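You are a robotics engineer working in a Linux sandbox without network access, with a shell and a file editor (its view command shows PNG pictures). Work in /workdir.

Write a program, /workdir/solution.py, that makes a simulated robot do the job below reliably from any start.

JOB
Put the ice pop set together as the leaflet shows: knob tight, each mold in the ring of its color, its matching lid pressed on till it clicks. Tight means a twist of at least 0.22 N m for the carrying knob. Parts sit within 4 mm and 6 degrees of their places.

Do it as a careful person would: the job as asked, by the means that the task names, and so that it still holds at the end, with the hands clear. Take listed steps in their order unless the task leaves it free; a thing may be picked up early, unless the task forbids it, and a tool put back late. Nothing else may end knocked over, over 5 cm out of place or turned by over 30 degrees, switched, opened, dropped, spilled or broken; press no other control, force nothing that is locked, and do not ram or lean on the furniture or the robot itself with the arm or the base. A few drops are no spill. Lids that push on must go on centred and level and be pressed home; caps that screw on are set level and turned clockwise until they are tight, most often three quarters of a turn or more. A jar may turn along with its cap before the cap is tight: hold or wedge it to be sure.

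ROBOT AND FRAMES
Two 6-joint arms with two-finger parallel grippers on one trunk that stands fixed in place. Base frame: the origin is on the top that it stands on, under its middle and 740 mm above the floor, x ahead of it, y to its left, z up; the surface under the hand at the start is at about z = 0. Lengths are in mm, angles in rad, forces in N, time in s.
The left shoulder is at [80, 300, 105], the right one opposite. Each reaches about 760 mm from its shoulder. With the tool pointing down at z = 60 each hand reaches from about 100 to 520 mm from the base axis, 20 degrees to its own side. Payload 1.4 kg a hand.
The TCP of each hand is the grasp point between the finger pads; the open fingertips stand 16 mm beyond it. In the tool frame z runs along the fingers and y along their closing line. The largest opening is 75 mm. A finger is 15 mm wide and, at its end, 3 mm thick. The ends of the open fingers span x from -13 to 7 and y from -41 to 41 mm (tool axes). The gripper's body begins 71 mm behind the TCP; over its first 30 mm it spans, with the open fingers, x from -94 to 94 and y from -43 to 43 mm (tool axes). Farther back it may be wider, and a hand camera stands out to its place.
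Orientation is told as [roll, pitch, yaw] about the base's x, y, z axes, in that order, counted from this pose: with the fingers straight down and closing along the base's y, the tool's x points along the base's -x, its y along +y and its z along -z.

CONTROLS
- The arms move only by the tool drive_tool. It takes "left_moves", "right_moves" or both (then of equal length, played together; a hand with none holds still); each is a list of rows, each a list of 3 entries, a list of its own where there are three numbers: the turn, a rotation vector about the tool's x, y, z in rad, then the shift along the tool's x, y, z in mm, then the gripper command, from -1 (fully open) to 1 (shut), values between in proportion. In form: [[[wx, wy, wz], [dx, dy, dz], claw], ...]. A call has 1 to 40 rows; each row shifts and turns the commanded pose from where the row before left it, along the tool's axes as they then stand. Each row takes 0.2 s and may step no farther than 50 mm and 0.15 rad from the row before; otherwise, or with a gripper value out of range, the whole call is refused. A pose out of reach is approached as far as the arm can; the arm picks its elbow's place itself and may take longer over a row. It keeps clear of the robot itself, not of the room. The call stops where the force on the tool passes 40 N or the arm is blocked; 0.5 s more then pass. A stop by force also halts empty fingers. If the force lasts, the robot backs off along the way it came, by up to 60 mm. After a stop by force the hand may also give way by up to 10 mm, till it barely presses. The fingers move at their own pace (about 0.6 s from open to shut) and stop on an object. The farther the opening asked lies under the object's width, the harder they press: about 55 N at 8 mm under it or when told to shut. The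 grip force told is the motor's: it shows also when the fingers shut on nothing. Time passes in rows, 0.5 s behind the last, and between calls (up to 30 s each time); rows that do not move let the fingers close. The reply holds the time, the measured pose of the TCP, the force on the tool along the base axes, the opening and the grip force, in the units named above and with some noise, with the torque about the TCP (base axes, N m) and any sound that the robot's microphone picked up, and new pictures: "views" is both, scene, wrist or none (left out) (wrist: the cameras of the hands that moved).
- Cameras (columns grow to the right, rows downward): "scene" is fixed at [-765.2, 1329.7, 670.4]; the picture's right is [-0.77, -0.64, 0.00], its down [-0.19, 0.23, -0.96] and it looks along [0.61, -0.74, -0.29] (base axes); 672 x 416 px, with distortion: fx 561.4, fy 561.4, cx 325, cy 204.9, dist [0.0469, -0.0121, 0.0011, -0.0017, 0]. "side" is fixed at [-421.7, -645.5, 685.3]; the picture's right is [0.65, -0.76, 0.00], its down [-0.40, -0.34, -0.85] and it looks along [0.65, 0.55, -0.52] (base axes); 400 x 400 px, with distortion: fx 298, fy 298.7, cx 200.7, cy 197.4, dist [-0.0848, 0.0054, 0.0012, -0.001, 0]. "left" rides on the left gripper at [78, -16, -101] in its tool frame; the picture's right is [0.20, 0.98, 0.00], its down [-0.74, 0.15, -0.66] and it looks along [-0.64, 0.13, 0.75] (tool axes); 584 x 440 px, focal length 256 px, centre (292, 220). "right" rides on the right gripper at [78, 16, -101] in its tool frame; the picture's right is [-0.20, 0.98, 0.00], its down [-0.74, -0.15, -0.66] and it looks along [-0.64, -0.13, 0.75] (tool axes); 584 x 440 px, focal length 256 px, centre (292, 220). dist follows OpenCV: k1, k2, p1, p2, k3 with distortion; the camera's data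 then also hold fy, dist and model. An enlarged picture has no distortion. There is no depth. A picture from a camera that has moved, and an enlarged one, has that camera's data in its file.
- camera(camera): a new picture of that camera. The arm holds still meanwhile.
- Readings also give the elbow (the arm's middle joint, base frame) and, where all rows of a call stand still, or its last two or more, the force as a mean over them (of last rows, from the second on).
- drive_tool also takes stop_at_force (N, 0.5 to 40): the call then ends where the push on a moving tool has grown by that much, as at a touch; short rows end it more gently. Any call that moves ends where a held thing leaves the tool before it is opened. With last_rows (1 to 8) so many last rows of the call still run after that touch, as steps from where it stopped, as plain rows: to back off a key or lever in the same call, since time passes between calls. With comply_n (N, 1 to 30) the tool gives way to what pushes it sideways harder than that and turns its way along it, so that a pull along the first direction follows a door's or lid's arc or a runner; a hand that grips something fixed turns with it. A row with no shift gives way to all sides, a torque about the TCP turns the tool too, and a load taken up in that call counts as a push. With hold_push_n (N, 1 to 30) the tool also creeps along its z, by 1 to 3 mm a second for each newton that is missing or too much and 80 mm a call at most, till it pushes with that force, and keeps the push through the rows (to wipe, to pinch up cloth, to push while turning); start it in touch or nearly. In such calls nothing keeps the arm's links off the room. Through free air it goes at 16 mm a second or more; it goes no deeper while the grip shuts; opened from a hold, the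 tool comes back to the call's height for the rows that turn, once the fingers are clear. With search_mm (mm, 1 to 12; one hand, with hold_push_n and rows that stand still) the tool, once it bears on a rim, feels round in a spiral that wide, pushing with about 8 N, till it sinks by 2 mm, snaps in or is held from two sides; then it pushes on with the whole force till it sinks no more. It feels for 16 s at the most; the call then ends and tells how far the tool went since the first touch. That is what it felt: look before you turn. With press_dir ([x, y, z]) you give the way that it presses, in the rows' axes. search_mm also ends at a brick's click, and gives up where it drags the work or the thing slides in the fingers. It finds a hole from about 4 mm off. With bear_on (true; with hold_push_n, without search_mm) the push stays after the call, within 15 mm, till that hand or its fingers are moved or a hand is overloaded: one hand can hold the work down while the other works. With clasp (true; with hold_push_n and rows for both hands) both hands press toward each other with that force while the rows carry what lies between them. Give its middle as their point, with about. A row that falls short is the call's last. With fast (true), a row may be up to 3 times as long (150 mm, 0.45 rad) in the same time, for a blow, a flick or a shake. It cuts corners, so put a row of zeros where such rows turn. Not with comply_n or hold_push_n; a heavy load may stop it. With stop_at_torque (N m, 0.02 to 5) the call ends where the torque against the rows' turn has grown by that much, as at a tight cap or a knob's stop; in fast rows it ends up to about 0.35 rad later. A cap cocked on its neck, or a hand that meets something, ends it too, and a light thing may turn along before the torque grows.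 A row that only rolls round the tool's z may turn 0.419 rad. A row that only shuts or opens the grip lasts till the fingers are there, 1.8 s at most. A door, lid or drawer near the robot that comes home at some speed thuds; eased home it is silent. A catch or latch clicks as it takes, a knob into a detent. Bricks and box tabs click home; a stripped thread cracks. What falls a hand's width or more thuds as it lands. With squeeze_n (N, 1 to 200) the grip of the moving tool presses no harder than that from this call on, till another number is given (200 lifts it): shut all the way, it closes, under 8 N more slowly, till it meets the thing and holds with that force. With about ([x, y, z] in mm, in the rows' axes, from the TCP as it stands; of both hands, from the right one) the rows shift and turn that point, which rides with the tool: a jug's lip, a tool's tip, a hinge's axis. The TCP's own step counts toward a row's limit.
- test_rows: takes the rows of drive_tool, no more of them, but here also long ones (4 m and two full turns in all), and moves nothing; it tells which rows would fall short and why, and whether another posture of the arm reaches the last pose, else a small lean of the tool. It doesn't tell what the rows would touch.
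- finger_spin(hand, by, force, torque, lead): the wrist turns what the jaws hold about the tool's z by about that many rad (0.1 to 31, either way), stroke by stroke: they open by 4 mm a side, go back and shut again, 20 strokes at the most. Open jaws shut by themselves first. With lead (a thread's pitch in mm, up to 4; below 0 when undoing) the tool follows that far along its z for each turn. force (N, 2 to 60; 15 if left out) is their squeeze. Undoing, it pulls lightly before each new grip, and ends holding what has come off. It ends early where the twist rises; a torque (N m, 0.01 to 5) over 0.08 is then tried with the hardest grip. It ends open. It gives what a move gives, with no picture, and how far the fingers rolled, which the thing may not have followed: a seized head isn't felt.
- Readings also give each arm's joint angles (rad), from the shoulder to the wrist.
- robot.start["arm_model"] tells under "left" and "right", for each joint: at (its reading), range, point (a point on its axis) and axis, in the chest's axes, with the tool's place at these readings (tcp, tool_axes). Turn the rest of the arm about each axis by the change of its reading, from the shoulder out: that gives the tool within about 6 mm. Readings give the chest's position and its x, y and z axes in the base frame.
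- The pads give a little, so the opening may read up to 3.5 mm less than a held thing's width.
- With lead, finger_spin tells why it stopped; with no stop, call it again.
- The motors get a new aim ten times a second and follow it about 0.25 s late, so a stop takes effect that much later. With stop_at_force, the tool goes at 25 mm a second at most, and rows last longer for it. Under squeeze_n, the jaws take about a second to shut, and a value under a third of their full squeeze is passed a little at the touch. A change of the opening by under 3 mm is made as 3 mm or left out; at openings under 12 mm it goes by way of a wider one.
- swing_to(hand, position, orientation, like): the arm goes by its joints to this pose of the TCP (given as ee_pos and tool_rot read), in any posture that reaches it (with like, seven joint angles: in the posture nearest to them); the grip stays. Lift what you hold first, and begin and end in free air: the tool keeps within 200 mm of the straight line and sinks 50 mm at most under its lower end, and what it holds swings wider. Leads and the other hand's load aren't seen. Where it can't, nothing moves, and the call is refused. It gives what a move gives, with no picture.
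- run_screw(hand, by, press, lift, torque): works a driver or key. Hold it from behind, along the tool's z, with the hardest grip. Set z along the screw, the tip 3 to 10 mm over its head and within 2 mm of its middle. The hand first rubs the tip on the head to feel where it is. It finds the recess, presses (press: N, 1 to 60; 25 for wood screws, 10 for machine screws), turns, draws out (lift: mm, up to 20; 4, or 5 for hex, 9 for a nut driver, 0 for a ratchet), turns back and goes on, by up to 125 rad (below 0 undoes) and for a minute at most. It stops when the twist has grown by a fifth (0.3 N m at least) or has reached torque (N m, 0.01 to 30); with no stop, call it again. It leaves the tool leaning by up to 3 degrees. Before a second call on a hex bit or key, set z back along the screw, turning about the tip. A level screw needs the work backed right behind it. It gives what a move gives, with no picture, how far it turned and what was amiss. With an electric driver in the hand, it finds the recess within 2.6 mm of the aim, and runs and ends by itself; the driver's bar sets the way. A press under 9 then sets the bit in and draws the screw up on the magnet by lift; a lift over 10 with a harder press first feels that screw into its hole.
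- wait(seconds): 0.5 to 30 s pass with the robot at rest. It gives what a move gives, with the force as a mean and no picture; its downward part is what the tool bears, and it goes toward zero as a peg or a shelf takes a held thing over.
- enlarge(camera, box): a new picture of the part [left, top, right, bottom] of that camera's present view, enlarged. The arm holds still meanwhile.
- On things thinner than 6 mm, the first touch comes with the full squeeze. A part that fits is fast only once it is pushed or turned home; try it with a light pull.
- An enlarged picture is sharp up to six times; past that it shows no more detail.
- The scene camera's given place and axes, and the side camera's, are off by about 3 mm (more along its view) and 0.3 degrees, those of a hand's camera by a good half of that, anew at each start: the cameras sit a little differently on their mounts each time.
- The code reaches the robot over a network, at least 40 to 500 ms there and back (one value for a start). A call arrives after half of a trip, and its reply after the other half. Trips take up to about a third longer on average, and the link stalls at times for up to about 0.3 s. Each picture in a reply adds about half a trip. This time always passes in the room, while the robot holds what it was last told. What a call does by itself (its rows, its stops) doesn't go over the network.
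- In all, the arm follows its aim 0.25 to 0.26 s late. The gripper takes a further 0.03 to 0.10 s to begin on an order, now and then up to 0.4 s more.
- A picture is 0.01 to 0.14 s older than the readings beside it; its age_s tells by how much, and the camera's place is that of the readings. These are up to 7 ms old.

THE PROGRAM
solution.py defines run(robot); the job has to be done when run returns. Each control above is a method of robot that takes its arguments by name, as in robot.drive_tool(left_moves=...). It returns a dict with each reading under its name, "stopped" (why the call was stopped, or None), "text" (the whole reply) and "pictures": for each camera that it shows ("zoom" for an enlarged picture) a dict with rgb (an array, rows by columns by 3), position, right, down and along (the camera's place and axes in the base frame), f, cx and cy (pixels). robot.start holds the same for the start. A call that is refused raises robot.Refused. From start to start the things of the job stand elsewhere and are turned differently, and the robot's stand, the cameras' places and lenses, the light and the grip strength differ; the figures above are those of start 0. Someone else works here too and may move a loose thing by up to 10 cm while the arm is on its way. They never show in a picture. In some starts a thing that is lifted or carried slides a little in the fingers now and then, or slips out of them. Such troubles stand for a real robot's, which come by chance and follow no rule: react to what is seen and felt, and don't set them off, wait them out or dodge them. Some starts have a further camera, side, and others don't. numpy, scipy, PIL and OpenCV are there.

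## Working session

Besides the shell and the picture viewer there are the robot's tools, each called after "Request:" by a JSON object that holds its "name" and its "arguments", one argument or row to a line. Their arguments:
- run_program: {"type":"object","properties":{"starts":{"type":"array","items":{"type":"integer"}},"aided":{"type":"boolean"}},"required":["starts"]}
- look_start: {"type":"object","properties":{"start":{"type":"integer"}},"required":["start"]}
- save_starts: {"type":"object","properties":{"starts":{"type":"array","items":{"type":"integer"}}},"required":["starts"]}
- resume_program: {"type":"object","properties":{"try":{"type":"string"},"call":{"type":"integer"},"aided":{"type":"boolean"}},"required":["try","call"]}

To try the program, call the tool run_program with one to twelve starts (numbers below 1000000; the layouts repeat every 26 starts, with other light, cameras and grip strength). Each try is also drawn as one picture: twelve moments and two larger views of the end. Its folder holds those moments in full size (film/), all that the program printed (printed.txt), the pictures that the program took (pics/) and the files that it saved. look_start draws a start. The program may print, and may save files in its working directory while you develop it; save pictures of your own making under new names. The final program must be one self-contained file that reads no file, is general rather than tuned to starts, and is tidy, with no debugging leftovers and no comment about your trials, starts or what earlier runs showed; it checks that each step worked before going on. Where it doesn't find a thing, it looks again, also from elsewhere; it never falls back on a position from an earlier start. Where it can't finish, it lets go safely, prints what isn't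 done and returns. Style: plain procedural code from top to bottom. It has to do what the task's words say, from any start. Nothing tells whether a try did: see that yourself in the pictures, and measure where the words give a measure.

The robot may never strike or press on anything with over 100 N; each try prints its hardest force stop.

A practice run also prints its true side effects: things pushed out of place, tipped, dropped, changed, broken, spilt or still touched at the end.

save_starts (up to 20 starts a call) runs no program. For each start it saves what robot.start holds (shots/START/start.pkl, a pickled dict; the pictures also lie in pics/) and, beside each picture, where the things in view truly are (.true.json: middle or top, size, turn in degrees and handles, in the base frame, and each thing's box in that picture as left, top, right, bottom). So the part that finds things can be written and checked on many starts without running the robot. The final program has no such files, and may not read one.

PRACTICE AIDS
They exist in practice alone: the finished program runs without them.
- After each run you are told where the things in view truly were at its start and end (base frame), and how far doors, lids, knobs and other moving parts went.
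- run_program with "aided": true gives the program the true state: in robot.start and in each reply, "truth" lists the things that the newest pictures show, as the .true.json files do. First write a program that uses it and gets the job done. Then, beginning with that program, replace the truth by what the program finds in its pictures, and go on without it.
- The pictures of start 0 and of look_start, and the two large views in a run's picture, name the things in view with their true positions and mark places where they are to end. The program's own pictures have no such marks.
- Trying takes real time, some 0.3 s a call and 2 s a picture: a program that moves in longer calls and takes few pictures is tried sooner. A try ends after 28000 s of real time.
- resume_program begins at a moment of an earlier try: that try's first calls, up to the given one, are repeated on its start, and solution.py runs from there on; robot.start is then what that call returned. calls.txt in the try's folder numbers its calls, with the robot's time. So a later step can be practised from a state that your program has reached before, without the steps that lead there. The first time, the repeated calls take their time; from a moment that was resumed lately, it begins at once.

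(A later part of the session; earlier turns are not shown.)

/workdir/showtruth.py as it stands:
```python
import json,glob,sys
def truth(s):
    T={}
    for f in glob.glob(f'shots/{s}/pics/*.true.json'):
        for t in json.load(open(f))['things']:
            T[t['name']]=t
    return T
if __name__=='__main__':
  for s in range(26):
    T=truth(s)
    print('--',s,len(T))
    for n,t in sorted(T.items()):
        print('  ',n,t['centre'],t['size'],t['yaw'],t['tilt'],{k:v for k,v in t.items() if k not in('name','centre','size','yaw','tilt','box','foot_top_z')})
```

Request:
{"name": "run_program", "arguments": {
  "starts": [8,7]
}}

```text
start 8: the program ran to its end; ended at 66 s after 40 calls; force stops 0; side effects: none; picture: runs/011_start8/film.png
truly, at the start (base frame, mm): ice pop stand middle [347.0, -70.0, 45.0], turned -90.0 degrees; mold carrier middle [260.0, -295.0, 9.0], turned -28.0 degrees; red ice pop mold middle [210.0, 380.0, 48.0], turned -175.0 degrees; orange ice pop mold middle [275.0, -460.0, 48.0], turned -110.0 degrees; yellow ice pop mold middle [26.0, 130.0, 17.0], turned 145.0 degrees; green ice pop mold middle [444.0, -535.0, 48.0], turned -55.0 degrees; blue ice pop mold middle [561.0, 309.0, 48.0], turned -11.0 degrees; purple ice pop mold middle [364.0, -509.0, 48.0], turned 159.0 degrees; carrying knob middle [445.0, -195.0, 16.0], turned -6.0 degrees; red ice pop lid middle [422.0, 251.0, 18.0], turned 163.0 degrees; orange ice pop lid middle [548.0, 198.0, 18.0], turned -69.0 degrees; yellow ice pop lid middle [132.0, 68.0, 18.0], turned 160.0 degrees; green ice pop lid middle [124.0, -78.0, 18.0], turned 112.0 degrees; blue ice pop lid middle [460.0, 132.0, 18.0], turned 82.0 degrees; purple ice pop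 lid middle [403.0, 74.0, 18.0], turned 98.0 degrees; lid holder middle [287.0, 175.0, 29.0], turned -90.0 degrees
truly, at the end (base frame, mm): ice pop stand middle [347.0, -70.0, 45.0], turned -90.0 degrees; mold carrier middle [260.0, -295.0, 9.0], turned -28.0 degrees; red ice pop mold middle [210.0, 380.0, 48.0], turned -175.0 degrees; orange ice pop mold middle [275.0, -460.0, 48.0], turned -110.0 degrees; yellow ice pop mold middle [26.0, 130.0, 17.0], turned 145.0 degrees; green ice pop mold middle [444.0, -535.0, 48.0], turned -55.0 degrees; blue ice pop mold middle [561.0, 309.0, 48.0], turned -11.0 degrees; purple ice pop mold middle [364.0, -509.0, 48.0], turned 159.0 degrees; carrying knob middle [445.0, -195.0, 16.0], turned -6.0 degrees; red ice pop lid middle [422.0, 251.0, 18.0], turned 163.0 degrees; orange ice pop lid middle [548.0, 198.0, 18.0], turned -69.0 degrees; yellow ice pop lid middle [132.0, 68.0, 18.0], turned 160.0 degrees; green ice pop lid middle [124.0, -78.0, 18.0], turned 112.0 degrees; blue ice pop lid middle [460.0, 132.0, 18.0], turned 82.0 degrees; purple ice pop lid middle [403.0, 74.0, 18.0], turned 98.0 degrees
left 0.06 [ 2.2 -0.7  0.3] [ 0.5  4.1 -4.3 -4.8 -4.8  0.4] [  0.5  -4.9 -15.3   4.2   2.2  -7.6]
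left 0.06 [-1.3 -2.3  0. ] [ 3.8 -3.2  0.8  7.5  2.3  4.6] [  8.8 -10.2  11.8  -1.5  -4.7  -3.1]
right 0.06 [-0.3  1.4 -0.6] [  6.1  -9.8  16.1 -12.3  -4.3  -4.7] [  5.3 -18.8   5.1  -3.3 -11.3   3.3]
right 0.06 [ 1.   0.7 -2.1] [-4.2  2.5  5.   2.3 16.6 15.4] [ -9.2 -11.5  16.   -6.7   7.5   7.4]
left 0.06 [ 0.1  1.2 -1.4] [-2.8  3.   2.9 -3.9  6.3 -6.6] [ -7.8  12.  -10.2   2.7  -1.2   1.4]
left 0.06 [-1.8  1.2  4. ] [ 5.7 -8.9 -6.1  3.  -0.2 -0.6] [-0.8  1.6  5.3 -6.   4.4 -8.4]
left 0.06 [-1.4 -1.6 -2.2] [-6.8 -5.8 16.  -8.2  1.9  7.2] [-10.4 -14.4   4.3  -3.5   6.3  -1.2]
left 0.06 [ 0.8  0.6 -0.7] [ 3.9  2.2  0.2  1.7 -1.8 -4.5] [-3.1 -9.3 11.6 -7.3  2.8  3.5]
left 0.06 [-0.6 -2.5 -0.2] [-6.1 10.3 -6.4 -1.9  3.1  8. ] [-11.1  -1.2   5.    2.8  -3.9   0.2]
left 0.06 [-2.2  0.6  0.3] [-3.2 -9.9  6.   0.9 -2.1 -0.8] [ 3.8  0.6 -5.7 -7.3  2.5  4.9]
left 0.06 [-1.3  0.1  0.1] [-1.9  0.7 -0.5  5.8  3.7 -2. ] [ 3.4 -5.6  7.7 -1.4 -3.3  2.9]
left 0.06 [ 3.4 -0.5 -1.2] [-8.7  4.2  2.1 -3.2 -7.4 11.6] [-4.4 -1.4  9.8  1.4 -2.8  3.9]
left 0.06 [ 0.  -1.6 -0.5] [-4.3 -4.6  5.1  1.4  7.2  6.6] [-4.3  1.  -6.5 -6.8  0.2 12.3]
right 0.06 [-0.8  1.2  0.8] [  1.4 -12.3  11.4  -7.   -2.9  -2.2] [ 6.4 -3.3  8.4 -4.2  4.1  3.4]
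right 0.06 [-0.3  2.4  3.6] [  7.    1.  -16.8  12.7   1.5   3.7] [ 12.7 -11.6  -3.3   3.7  -7.7  -4.3]
right 0.06 [ 1.8 -3.   0.8] [-7.5  0.3 -3.2 -0.1 -7.9 -2.4] [ 1.8  3.2 -0.5  2.8 -2.4  2.2]
right 0.06 [0.2 2.2 2.2] [  4.5   6.2 -15.2   3.   -1.    5.1] [ 10.    9.4 -14.1   5.8 -10.1  -2.9]
right 0.06 [-2.4  0.  -2.5] [ 5.7 -0.2 10.7 -6.5  5.7 -9.6] [ 13.5 -12.3  15.8  -3.7  -4.4  -5.1]
right 0.06 [-0.5  0.1 -0. ] [ 0.1  4.1 -2.6  4.5  2.  -0.1] [-7.  -8.2  7.9 -4.5  7.6 -8.1]
right 0.06 [-2.4 -0.9  0.4] [ -7.2 -11.1   6.5   0.6   3.9  15. ] [-14.2  -8.3   7.6   3.5   9.5   7. ]
right 0.06 [ 1.3 -1.8  0.4] [ 6.2  9.2 -8.1 -0.  -4.6 -4.2] [-4.4 -3.1  1.   3.4  1.   0.3]
right 0.06 [ 0.1 -1.7  3.3] [ -4.2   4.  -15.8   1.7   8.8  10.1] [-11.7   6.8 -14.7   5.2  -0.8   2.1]
[[-2.2  3.3  8.3  4.7  4.6  9. ]
 [-8.1 -6.  -9.1 -8.2 -3.4 -7.8]] [[ 10.6   4.8   9.2   2.8   5.6   2.4]
 [ -9.6 -12.2  -6.8  -9.   -5.2  -3. ]]

start 7: the program ran to its end; ended at 57 s after 40 calls; force stops 0; side effects: none; picture: runs/011_start7/film.png
truly, at the start (base frame, mm): ice pop stand middle [314.0, -201.0, 45.0], turned -170.0 degrees; mold carrier middle [207.0, -443.0, 9.0], turned 176.0 degrees; red ice pop mold middle [434.0, -7.0, 48.0], turned 43.0 degrees; orange ice pop mold middle [483.0, -471.0, 48.0], turned -106.0 degrees; yellow ice pop mold middle [105.0, 117.0, 48.0], turned 126.0 degrees; green ice pop mold middle [465.0, -111.0, 48.0], turned -11.0 degrees; blue ice pop mold middle [536.0, 246.0, 48.0], turned -161.0 degrees; purple ice pop mold middle [347.0, -674.0, 48.0], turned -77.0 degrees; carrying knob middle [112.0, -585.0, 16.0], turned 125.0 degrees; red ice pop lid middle [57.0, -145.0, 18.0], turned -129.0 degrees; orange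 ice pop lid middle [386.0, 290.0, 18.0], turned 110.0 degrees; yellow ice pop lid middle [315.0, -57.0, 18.0], turned -156.0 degrees; green ice pop lid middle [142.0, -85.0, 18.0], turned -107.0 degrees; blue ice pop lid middle [355.0, 37.0, 56.0], turned -20.0 degrees; purple ice pop lid middle [490.0, 90.0, 18.0], turned -26.0 degrees; lid holder middle [287.0, 75.0, 29.0], turned -90.0 degrees
truly, at the end (base frame, mm): ice pop stand middle [314.0, -201.0, 45.0], turned -170.0 degrees; mold carrier middle [207.0, -443.0, 9.0], turned 176.0 degrees; orange ice pop mold middle [483.0, -471.0, 48.0], turned -106.0 degrees; yellow ice pop mold middle [105.0, 117.0, 48.0], turned 126.0 degrees; green ice pop mold middle [465.0, -111.0, 48.0], turned -11.0 degrees; blue ice pop mold middle [536.0, 246.0, 48.0], turned -161.0 degrees; purple ice pop mold middle [347.0, -674.0, 48.0], turned -77.0 degrees; carrying knob middle [112.0, -585.0, 16.0], turned 125.0 degrees; red ice pop lid middle [57.0, -145.0, 18.0], turned -129.0 degrees; orange ice pop lid middle [386.0, 290.0, 18.0], turned 110.0 degrees; yellow ice pop lid middle [315.0, -57.0, 18.0], turned -156.0 degrees; green ice pop lid middle [142.0, -85.0, 18.0], turned -107.0 degrees; blue ice pop lid middle [355.0, 37.0, 56.0], turned -20.0 degrees; purple ice pop lid middle [490.0, 90.0, 18.0], turned -26.0 degrees
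left 0.06 [-1.4 -3.5  1.3] [-11.3  -3.2  -2.1   4.3   4.   12.6] [-11.3 -12.2 -13.1  13.3  11.    4.6]
left 0.06 [1.3 2.5 2. ] [  0.7   3.9  -9.5  -4.5 -11.7 -14.2] [ 5.7 -6.7  1.5  6.6 -2.7 -6.2]
right 0.06 [-0.6  0.6 -1.8] [ -0.6 -12.2  23.9 -15.7   4.4  -1.2] [ -1.1 -21.2  12.9  -6.7  -2.6   6.8]
right 0.06 [-0.1  0.2 -2.1] [ 5.3  3.1  4.8  1.1 -6.9  4.2] [  0.3 -12.   15.8  -7.9   0.1  -3.8]
left 0.06 [-1.1 -1.2 -0.2] [-1.9  0.5 -1.1  7.6  4.2 -1.9] [ -6.9   9.5 -13.1  -1.4  -2.8  -3.7]
left 0.06 [0.5 1.5 1.5] [ 8.1 -5.5  1.7 -8.1 -6.3  1.8] [  2.2   4.  -10.9   3.    2.7  -0.9]
left 0.06 [0.9 0.4 0.1] [ -3.2   9.  -11.2   8.3   8.1  -7.2] [-5.1  0.4 -5.  -0.7  3.2  0.8]
left 0.06 [ 0.  -0.6  0.1] [ 0.5 -1.1  1.5 -3.4 -3.3 -3.2] [ -3.    8.2 -11.1   7.7   5.7  -5.9]
left 0.06 [-0.3 -0.4  0.3] [-3.3  0.8 -1.7 -0.   2.7  5.3] [-6.6 -7.9  4.5 -4.9 -2.2  1. ]
left 0.06 [-1.2  0.6 -0.7] [  3.7   1.5   2.3   4.2  -8.5 -10.6] [ 9.  -6.4 -9.5 -0.7 -1.1 -2.6]
left 0.06 [1.8 0.8 2.4] [ 3.3 -3.7 -7.9 -3.4 -2.7 -6.2] [ 10.5   5.   -2.6   6.1  -7.6 -10.5]
left 0.06 [-0.1 -1.  -2. ] [ 0.5  5.8  4.8  2.4 -3.9 -6.4] [  9.3  -2.5  -7.1  -2.4  -8.8 -10.7]
left 0.06 [0.8 0.2 2.8] [-4.6 -2.1 -8.9  0.9  1.4 -1.3] [  4.5   6.6 -20.7  10.4  -3.5  -5.6]
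right 0.06 [ 1.7 -0.7  2.7] [  1.9   3.5 -14.2   2.7   1.9  -5.5] [  6.9  12.5 -13.3   3.9  -2.9   2.5]
right 0.06 [-1.7  1.3  2.8] [  9.2  -9.9  -0.5   2.3 -12.8  -2. ] [ 15.2   0.9  -6.6   3.5  -5.8 -10. ]
right 0.06 [ 2.5 -3.5 -3.6] [-10.9   6.6   7.2  -2.8  -3.2   9.1] [-0.3 -6.9  0.6 -1.6 -7.1  1.1]
right 0.06 [ 1.5 -2.   3.6] [-10.9  -8.   -5.3   1.2   5.7   1.8] [-5.8  2.8  8.1 -7.8  0.2  9.8]
right 0.06 [-0.8  0.8  0.3] [ 5.8  8.1 -6.7  4.6 -3.3 -9.7] [ 5.5 -2.1  4.   5.7  3.7 -0.8]
right 0.06 [-1.6  0.5  1.8] [ 4.9 -6.7 -2.7  3.4  3.3  2.1] [ 2.6  0.1 -9.1  4.5 -2.2 -5.9]
right 0.06 [-0.   0.5  0.4] [ 1.6  1.7 -2.7  3.  -1.3 -9.5] [ 1.7 -4.5 -9.1  4.1  4.1 -0.6]
right 0.06 [-0.5  1.3 -1.1] [-7.5 -0.9  5.6  1.3  9.6  4.4] [-6.6  2.5 -0.8  2.4  4.1 -2.5]
right 0.06 [ 0.8 -2.7  3.1] [  1.1   9.9 -20.2   3.2   0.1  -8.2] [ -1.8  13.4 -26.5   4.4   5.4   0.7]
[[  6.8   7.7   5.4   9.4   7.4   8. ]
 [ -4.9  -8.3 -16.3  -4.9  -4.9  -5. ]] [[  2.6   8.4   7.4   1.1   5.4   4.8]
 [ -2.3  -6.2 -16.5  -9.   -5.5  -7. ]]
```

```bash
cd /workdir && python - <<'EOF'
import pickle,cv2,numpy as np
for s,o in((8,'m'),(7,'m2')):
    L=pickle.load(open(f'runs/011_start{s}/log.pkl','rb'))[1:]
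    ims=[cv2.resize(l[1]['rgb'][::-1,::-1,::-1],None,fx=.75,fy=.75,interpolation=cv2.INTER_AREA) for l in L]
    cv2.imwrite(f'v/{o}.png',np.vstack([np.hstack(ims[i*4:i*4+4]) for i in range(4)]))
EOF
```

```text
(no output)
```

View /workdir/v/m.png

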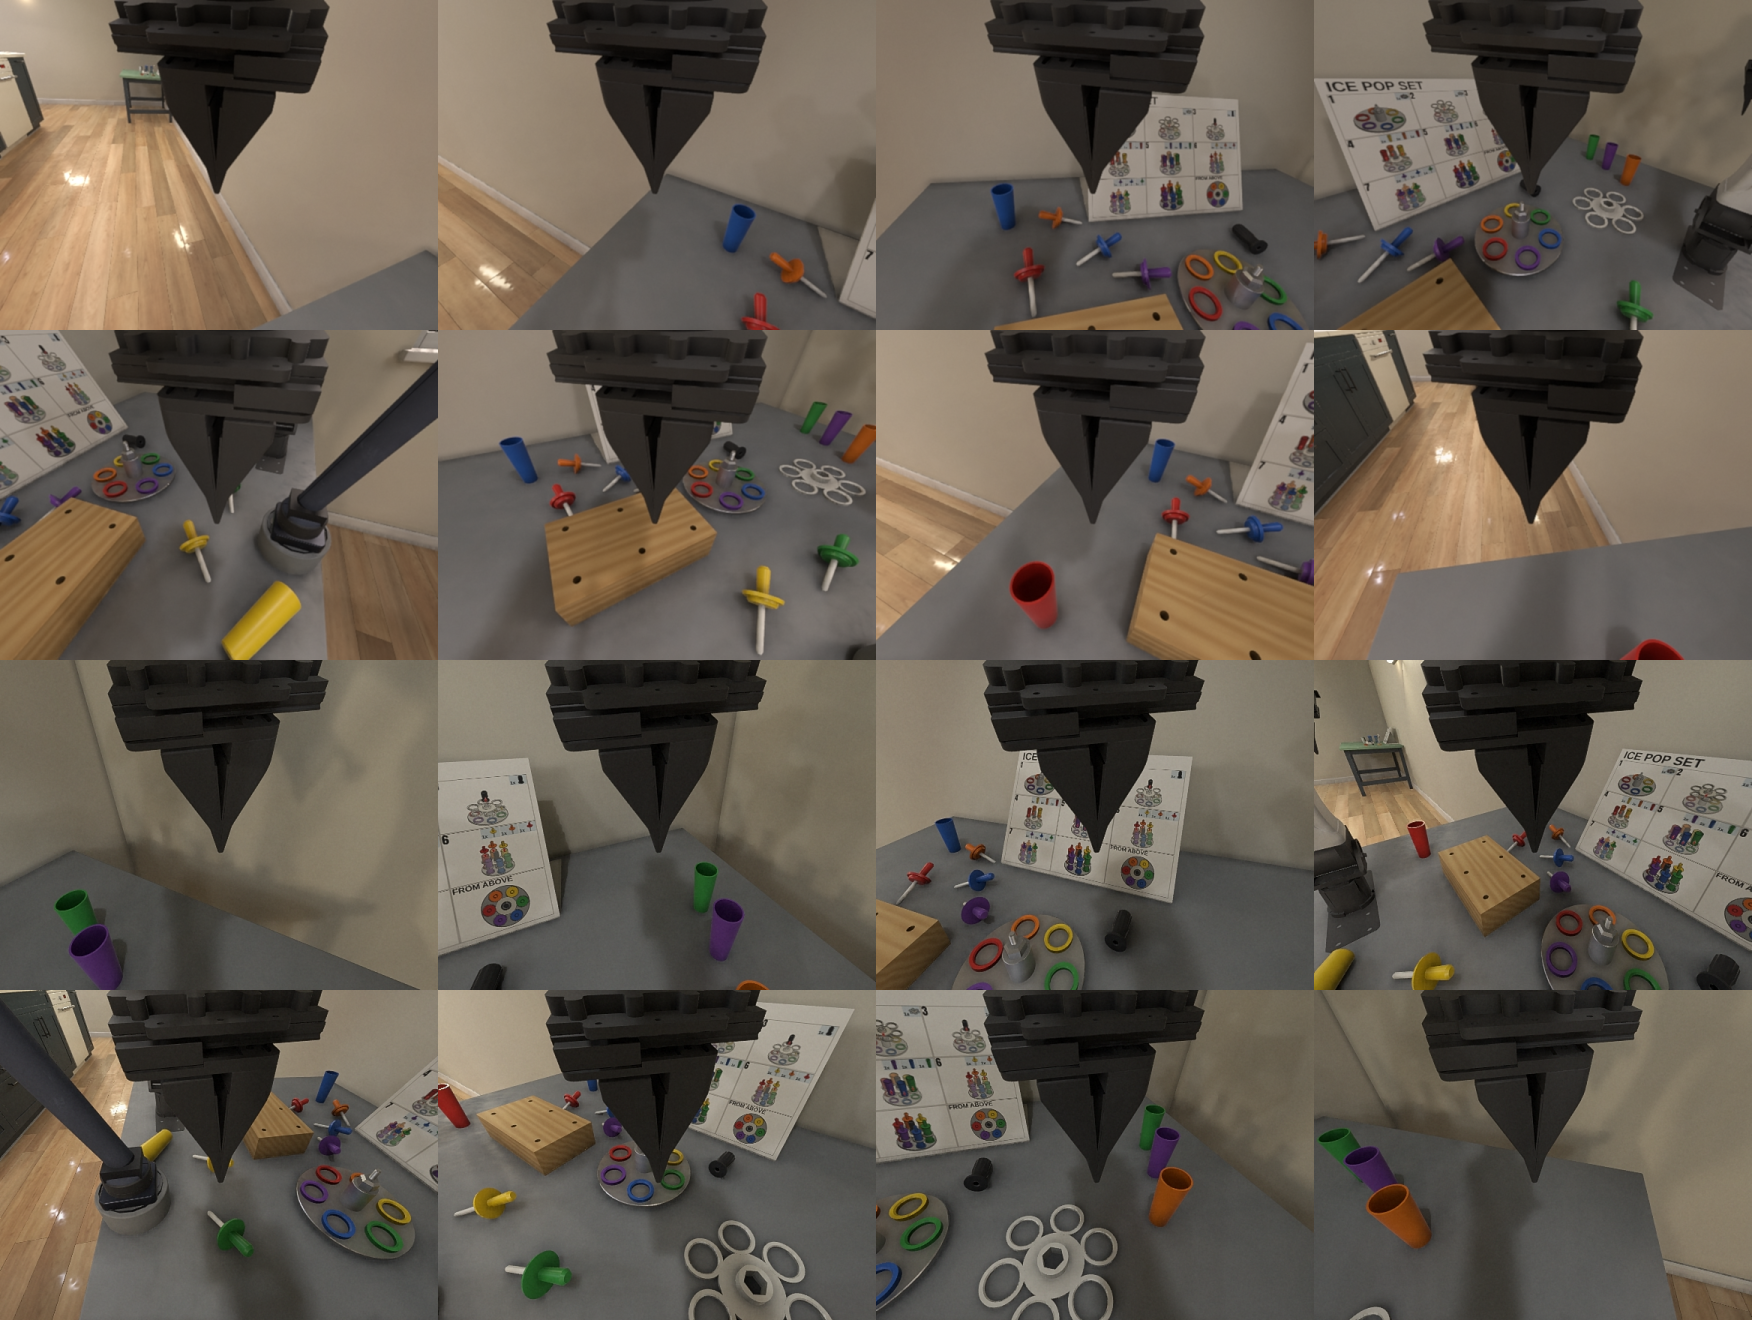

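View /workdir/v/m2.png

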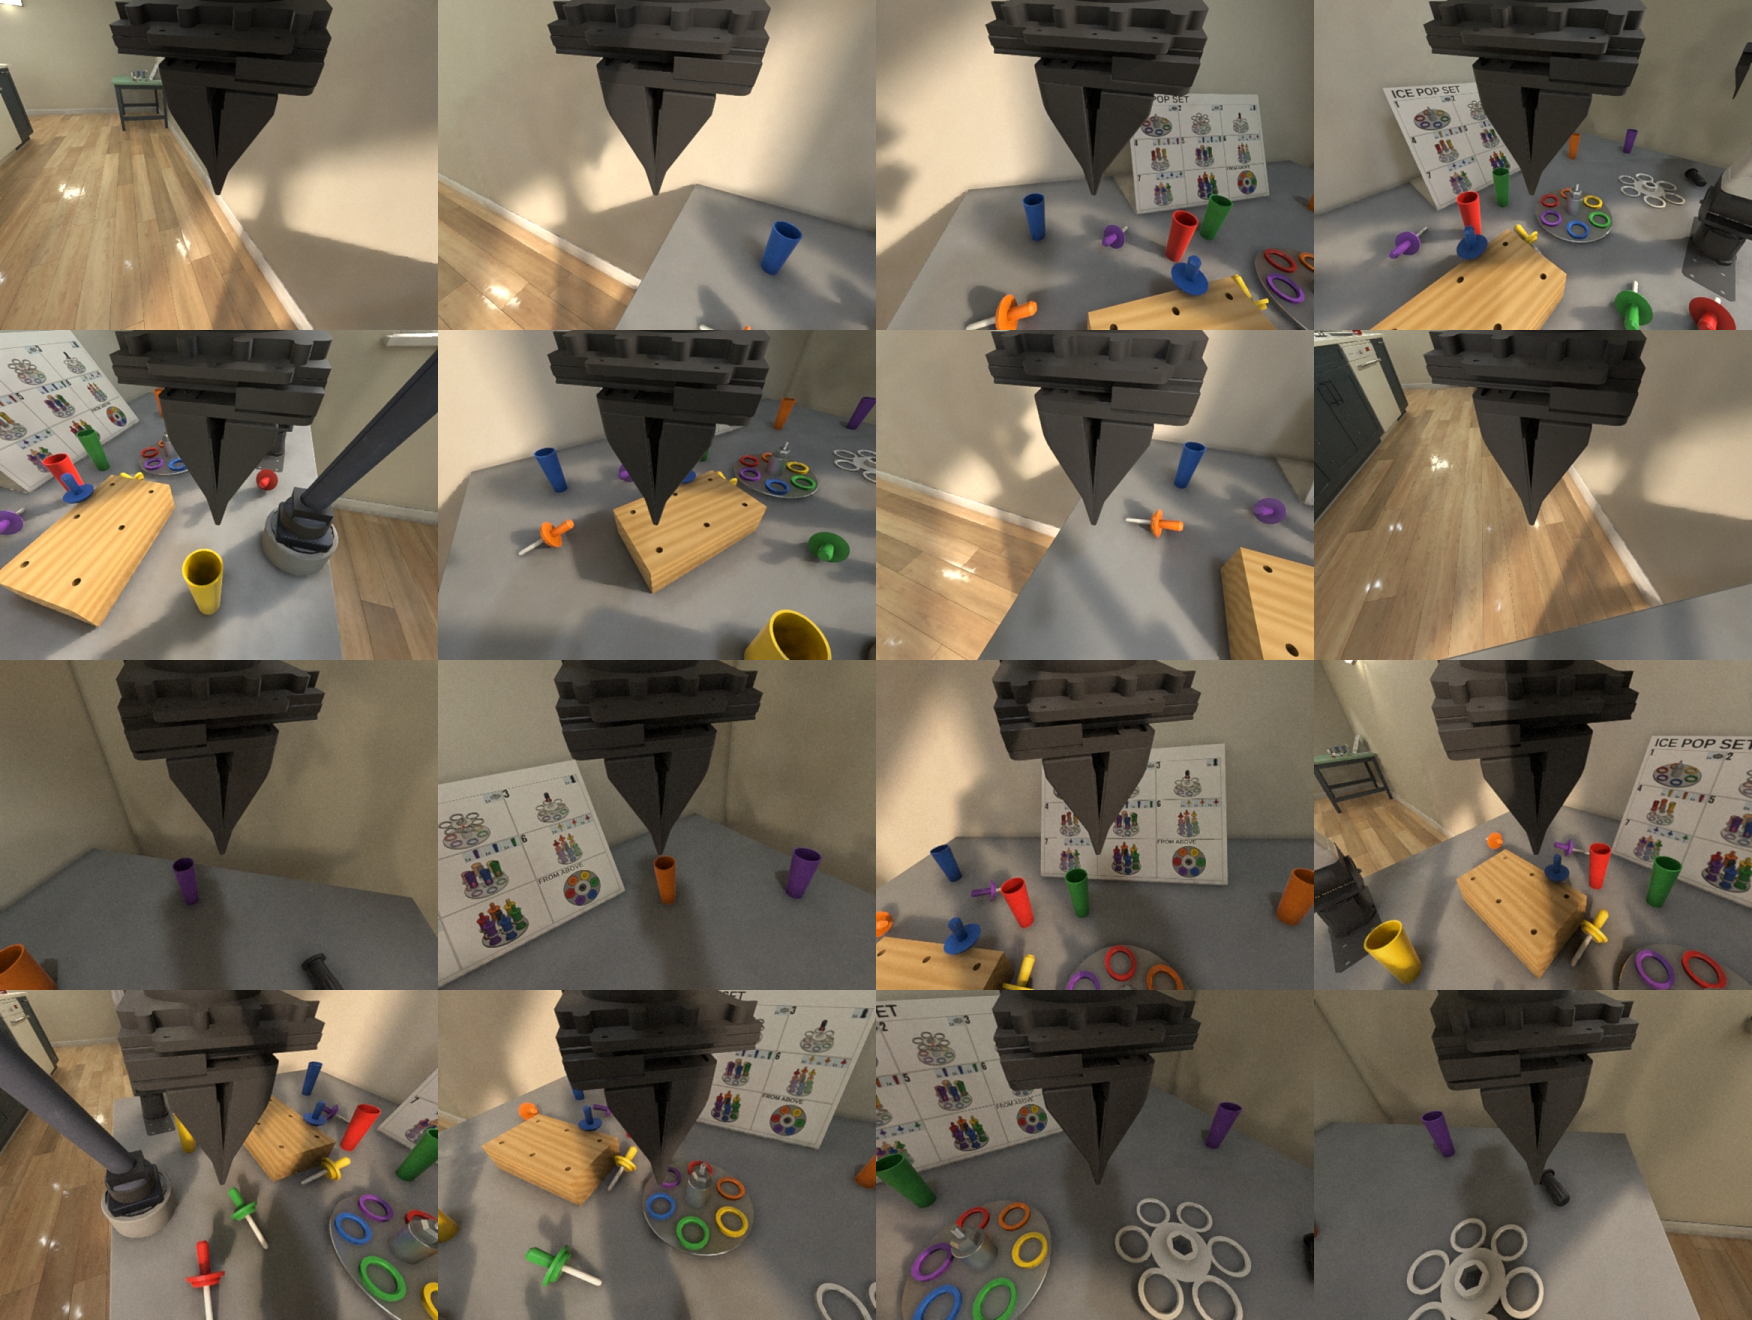

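```bash
cd /workdir && python - <<'EOF'
import cv2,numpy as np
ims=[]
for s in range(26):
    im=cv2.imread(f'shots/{s}/pics/000_right.png')[::-1,::-1][60:]
    im=np.clip(255*(im/255.)**.7,0,255).astype(np.uint8)
    im=cv2.resize(im,None,fx=.6,fy=.6,interpolation=cv2.INTER_AREA).copy();cv2.putText(im,str(s),(5,20),0,.6,(255,255,255),2);ims.append(im)
ims+= [ims[0]*0]*4
cv2.imwrite('v/m.png',np.vstack([np.hstack(ims[i*5:i*5+5]) for i in range(6)]))
ims=[cv2.imread(f'shots/{s}/pics/000_scene.png') for s in (22,23,9,11,21,1)]
ims=[cv2.resize(np.clip(255*(im/255.)**.7,0,255).astype(np.uint8),(672,416)) for im in ims]
cv2.imwrite('v/m2.png',np.vstack([np.hstack(ims[i*2:i*2+2]) for i in range(3)]))
EOF
```

```text
(no output)
```

View /workdir/v/m.png

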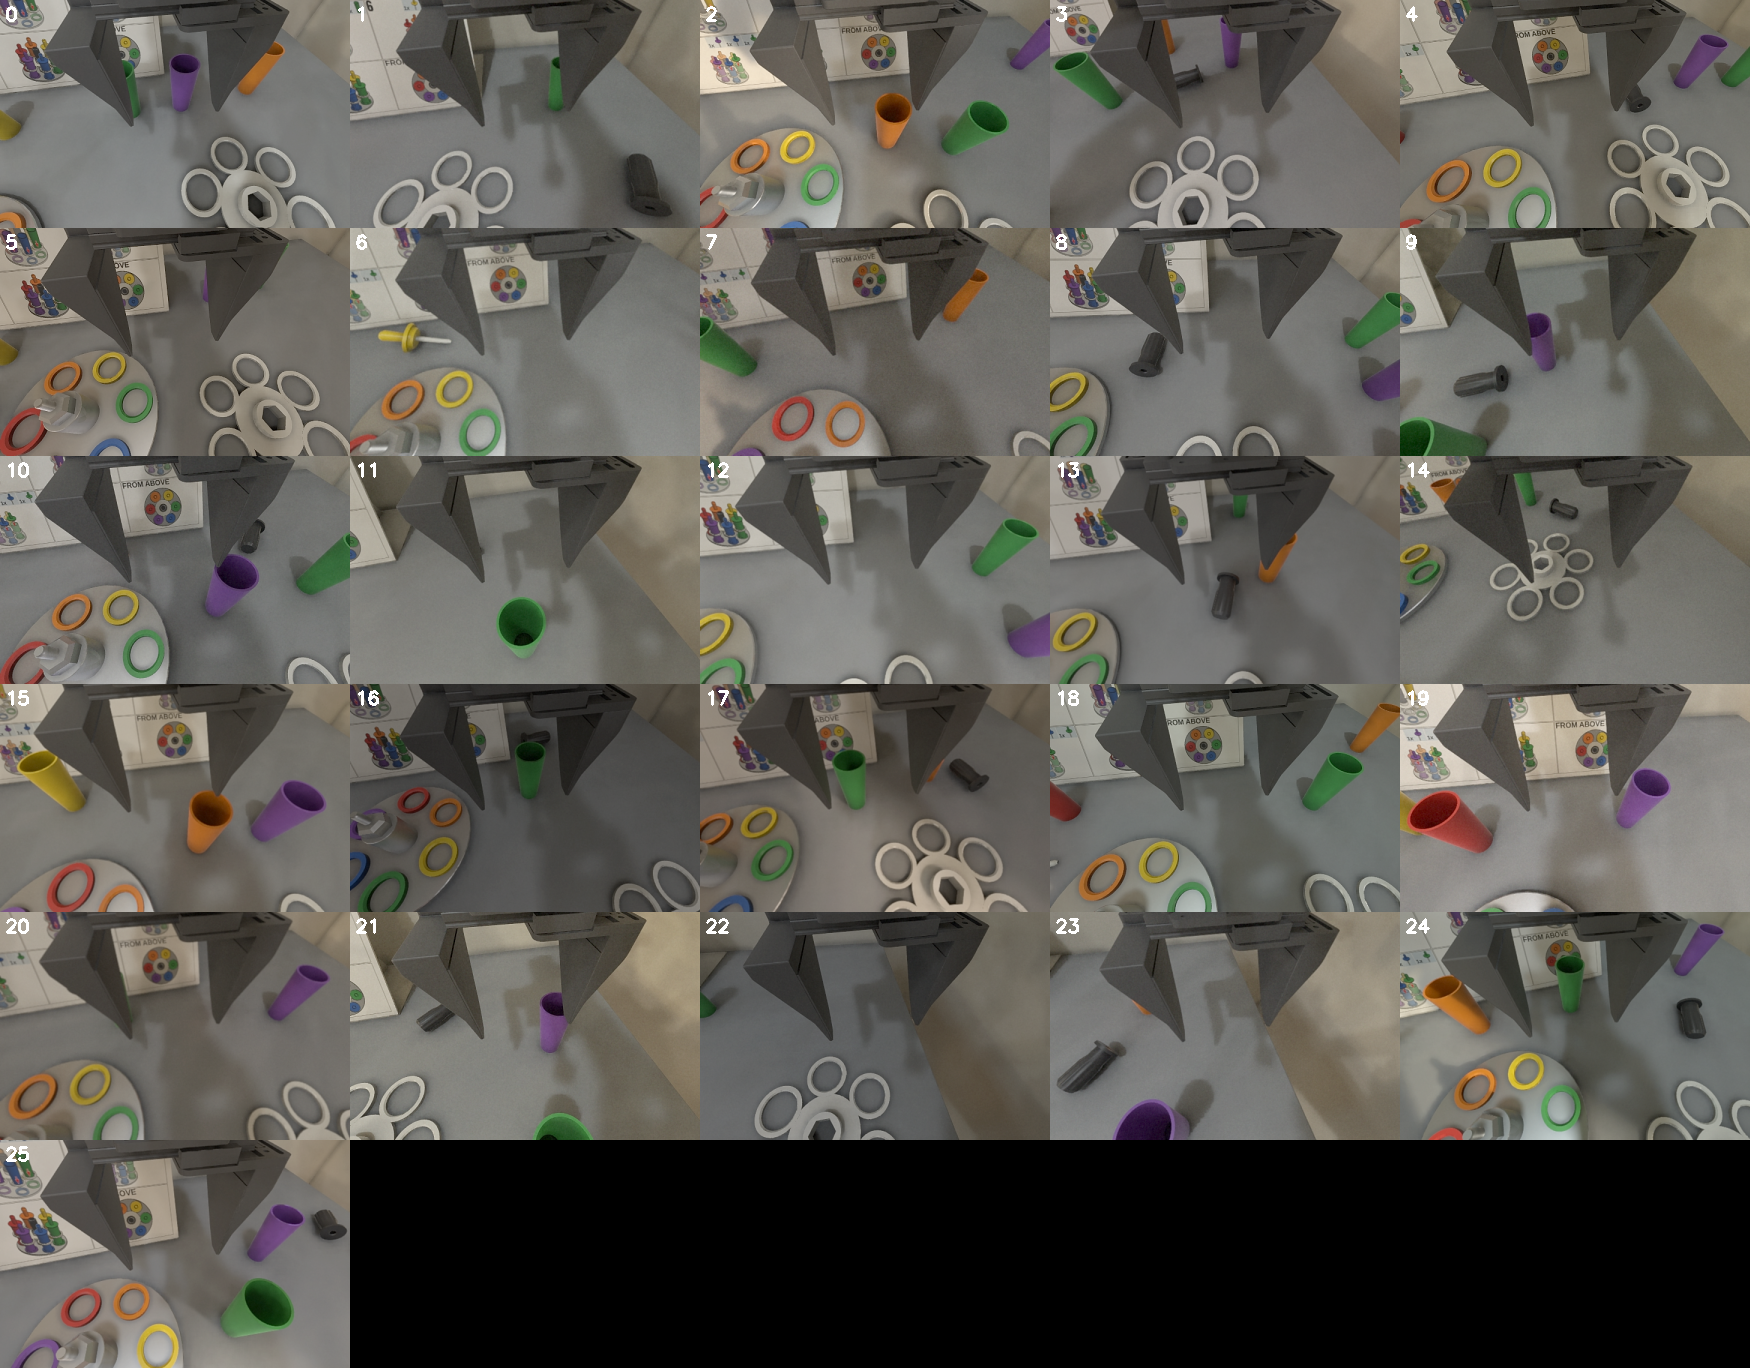

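View /workdir/v/m2.png

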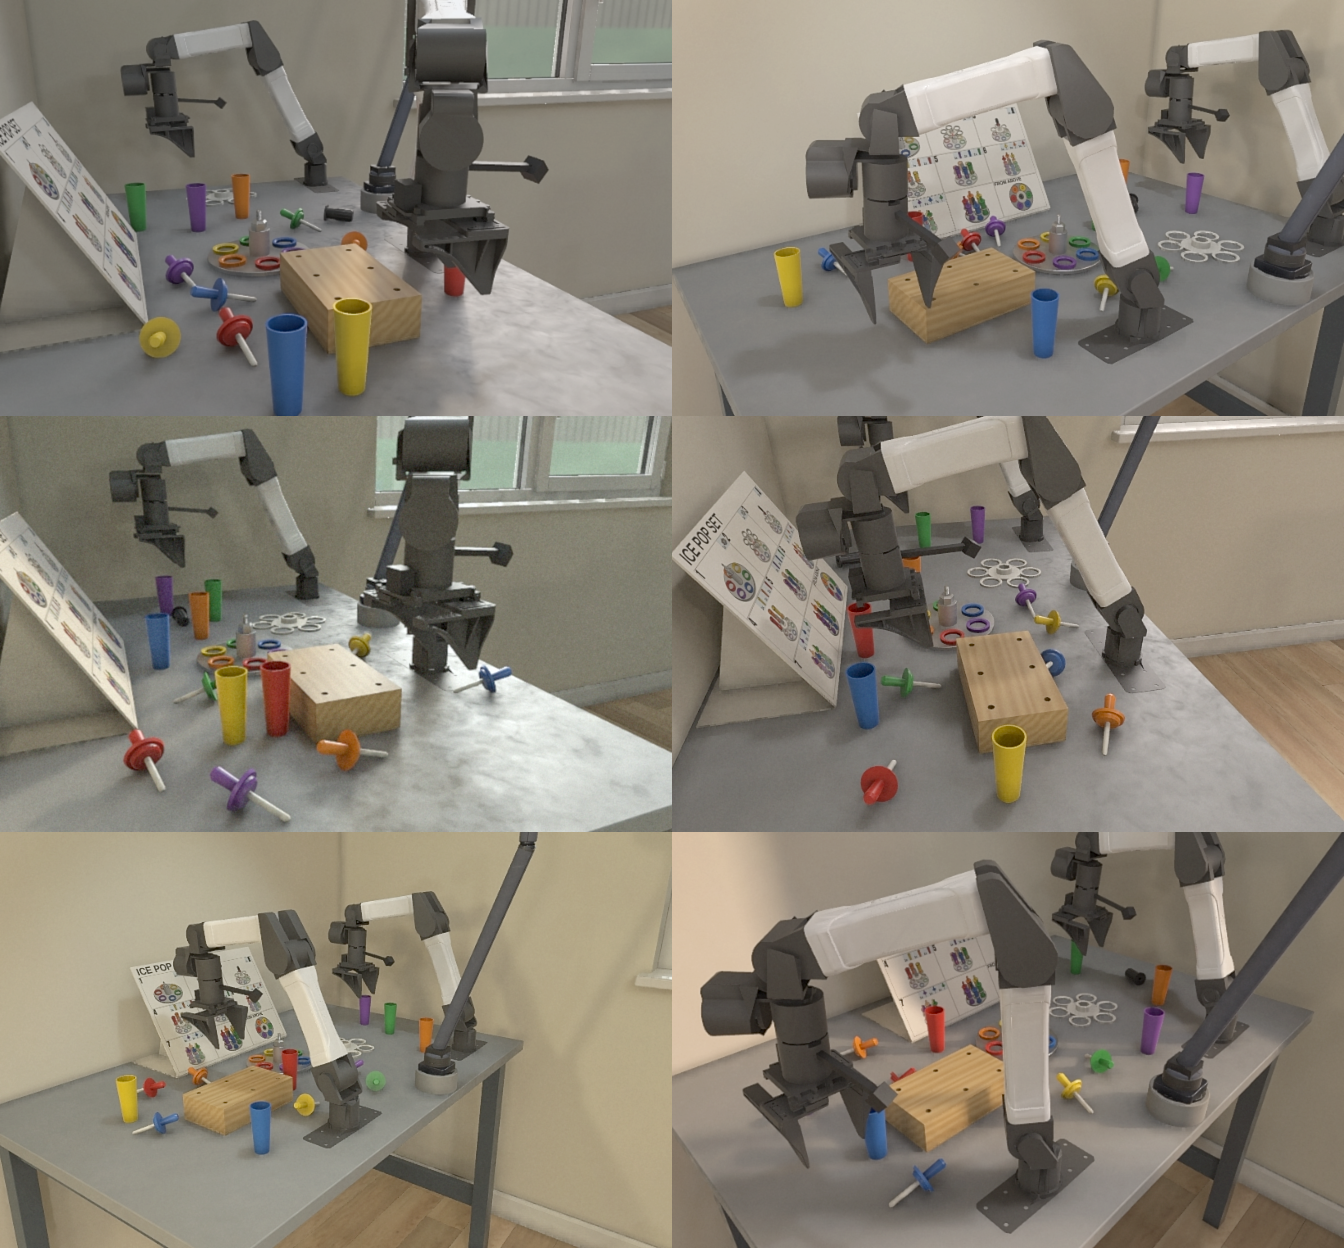

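```bash
cd /workdir
python - <<'EOF'
from showtruth import truth
import collections
for s in range(26):
    T=truth(s)
    for n,t in T.items():
        if 'leaf' in n or 'instr' in n or ('lid' in n and 'holder' not in n and t['tilt']!=71) or ('knob' in n and t['tilt']!=94) or ('mold' in n and t['tilt']!=0) or ('holder' in n and (t['tilt'] or t['yaw']!=-90)): print(s,n,t['centre'],t['size'],t['yaw'],t['tilt'])
import pickle,cv2,numpy as np,sys
sys.path.insert(0,'dev')
L=pickle.load(open('runs/011_start8/log.pkl','rb'))[1:]
cv2.imwrite('v/m.png',cv2.resize(np.hstack([L[10][1]['rgb'][::-1,::-1,::-1],L[2][1]['rgb'][::-1,::-1,::-1]]),None,fx=1.5,fy=1.5,interpolation=cv2.INTER_CUBIC))
EOF
```

```text
2 ice pop leaflet [638.0, -195.0, 133.0] [420.0, 193.0, 265.0] -90.0 0
3 purple ice pop lid [176.0, 75.0, 55.0] [47.0, 47.0, 96.0] 120.0 4
3 lid holder [249.0, 6.0, 29.0] [210.0, 124.0, 58.0] -87.0 0
4 yellow ice pop lid [243.0, -37.0, 55.0] [47.0, 47.0, 96.0] -91.0 5
6 ice pop leaflet [637.0, -163.0, 133.0] [420.0, 193.0, 265.0] -91.0 0
7 blue ice pop lid [355.0, 37.0, 56.0] [47.0, 47.0, 96.0] -20.0 3
8 yellow ice pop mold [26.0, 130.0, 17.0] [40.0, 38.0, 95.0] 145.0 87
10 blue ice pop lid [239.0, -34.0, 56.0] [47.0, 47.0, 96.0] 118.0 1
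10 ice pop leaflet [641.0, -170.0, 133.0] [420.0, 193.0, 265.0] -90.0 0
11 blue ice pop lid [202.0, 330.0, 26.0] [47.0, 47.0, 96.0] -102.0 116
15 red ice pop lid [355.0, 113.0, 56.0] [47.0, 47.0, 96.0] -82.0 3
15 ice pop leaflet [636.0, -190.0, 133.0] [420.0, 193.0, 265.0] -89.0 0
17 blue ice pop lid [449.0, 169.0, 26.0] [47.0, 47.0, 96.0] -166.0 116
17 lid holder [302.0, 119.0, 29.0] [210.0, 124.0, 58.0] -86.0 0
18 green ice pop lid [218.0, 59.0, 55.0] [47.0, 47.0, 96.0] -164.0 5
19 ice pop leaflet [599.0, -217.0, 133.0] [420.0, 193.0, 265.0] -90.0 0
```

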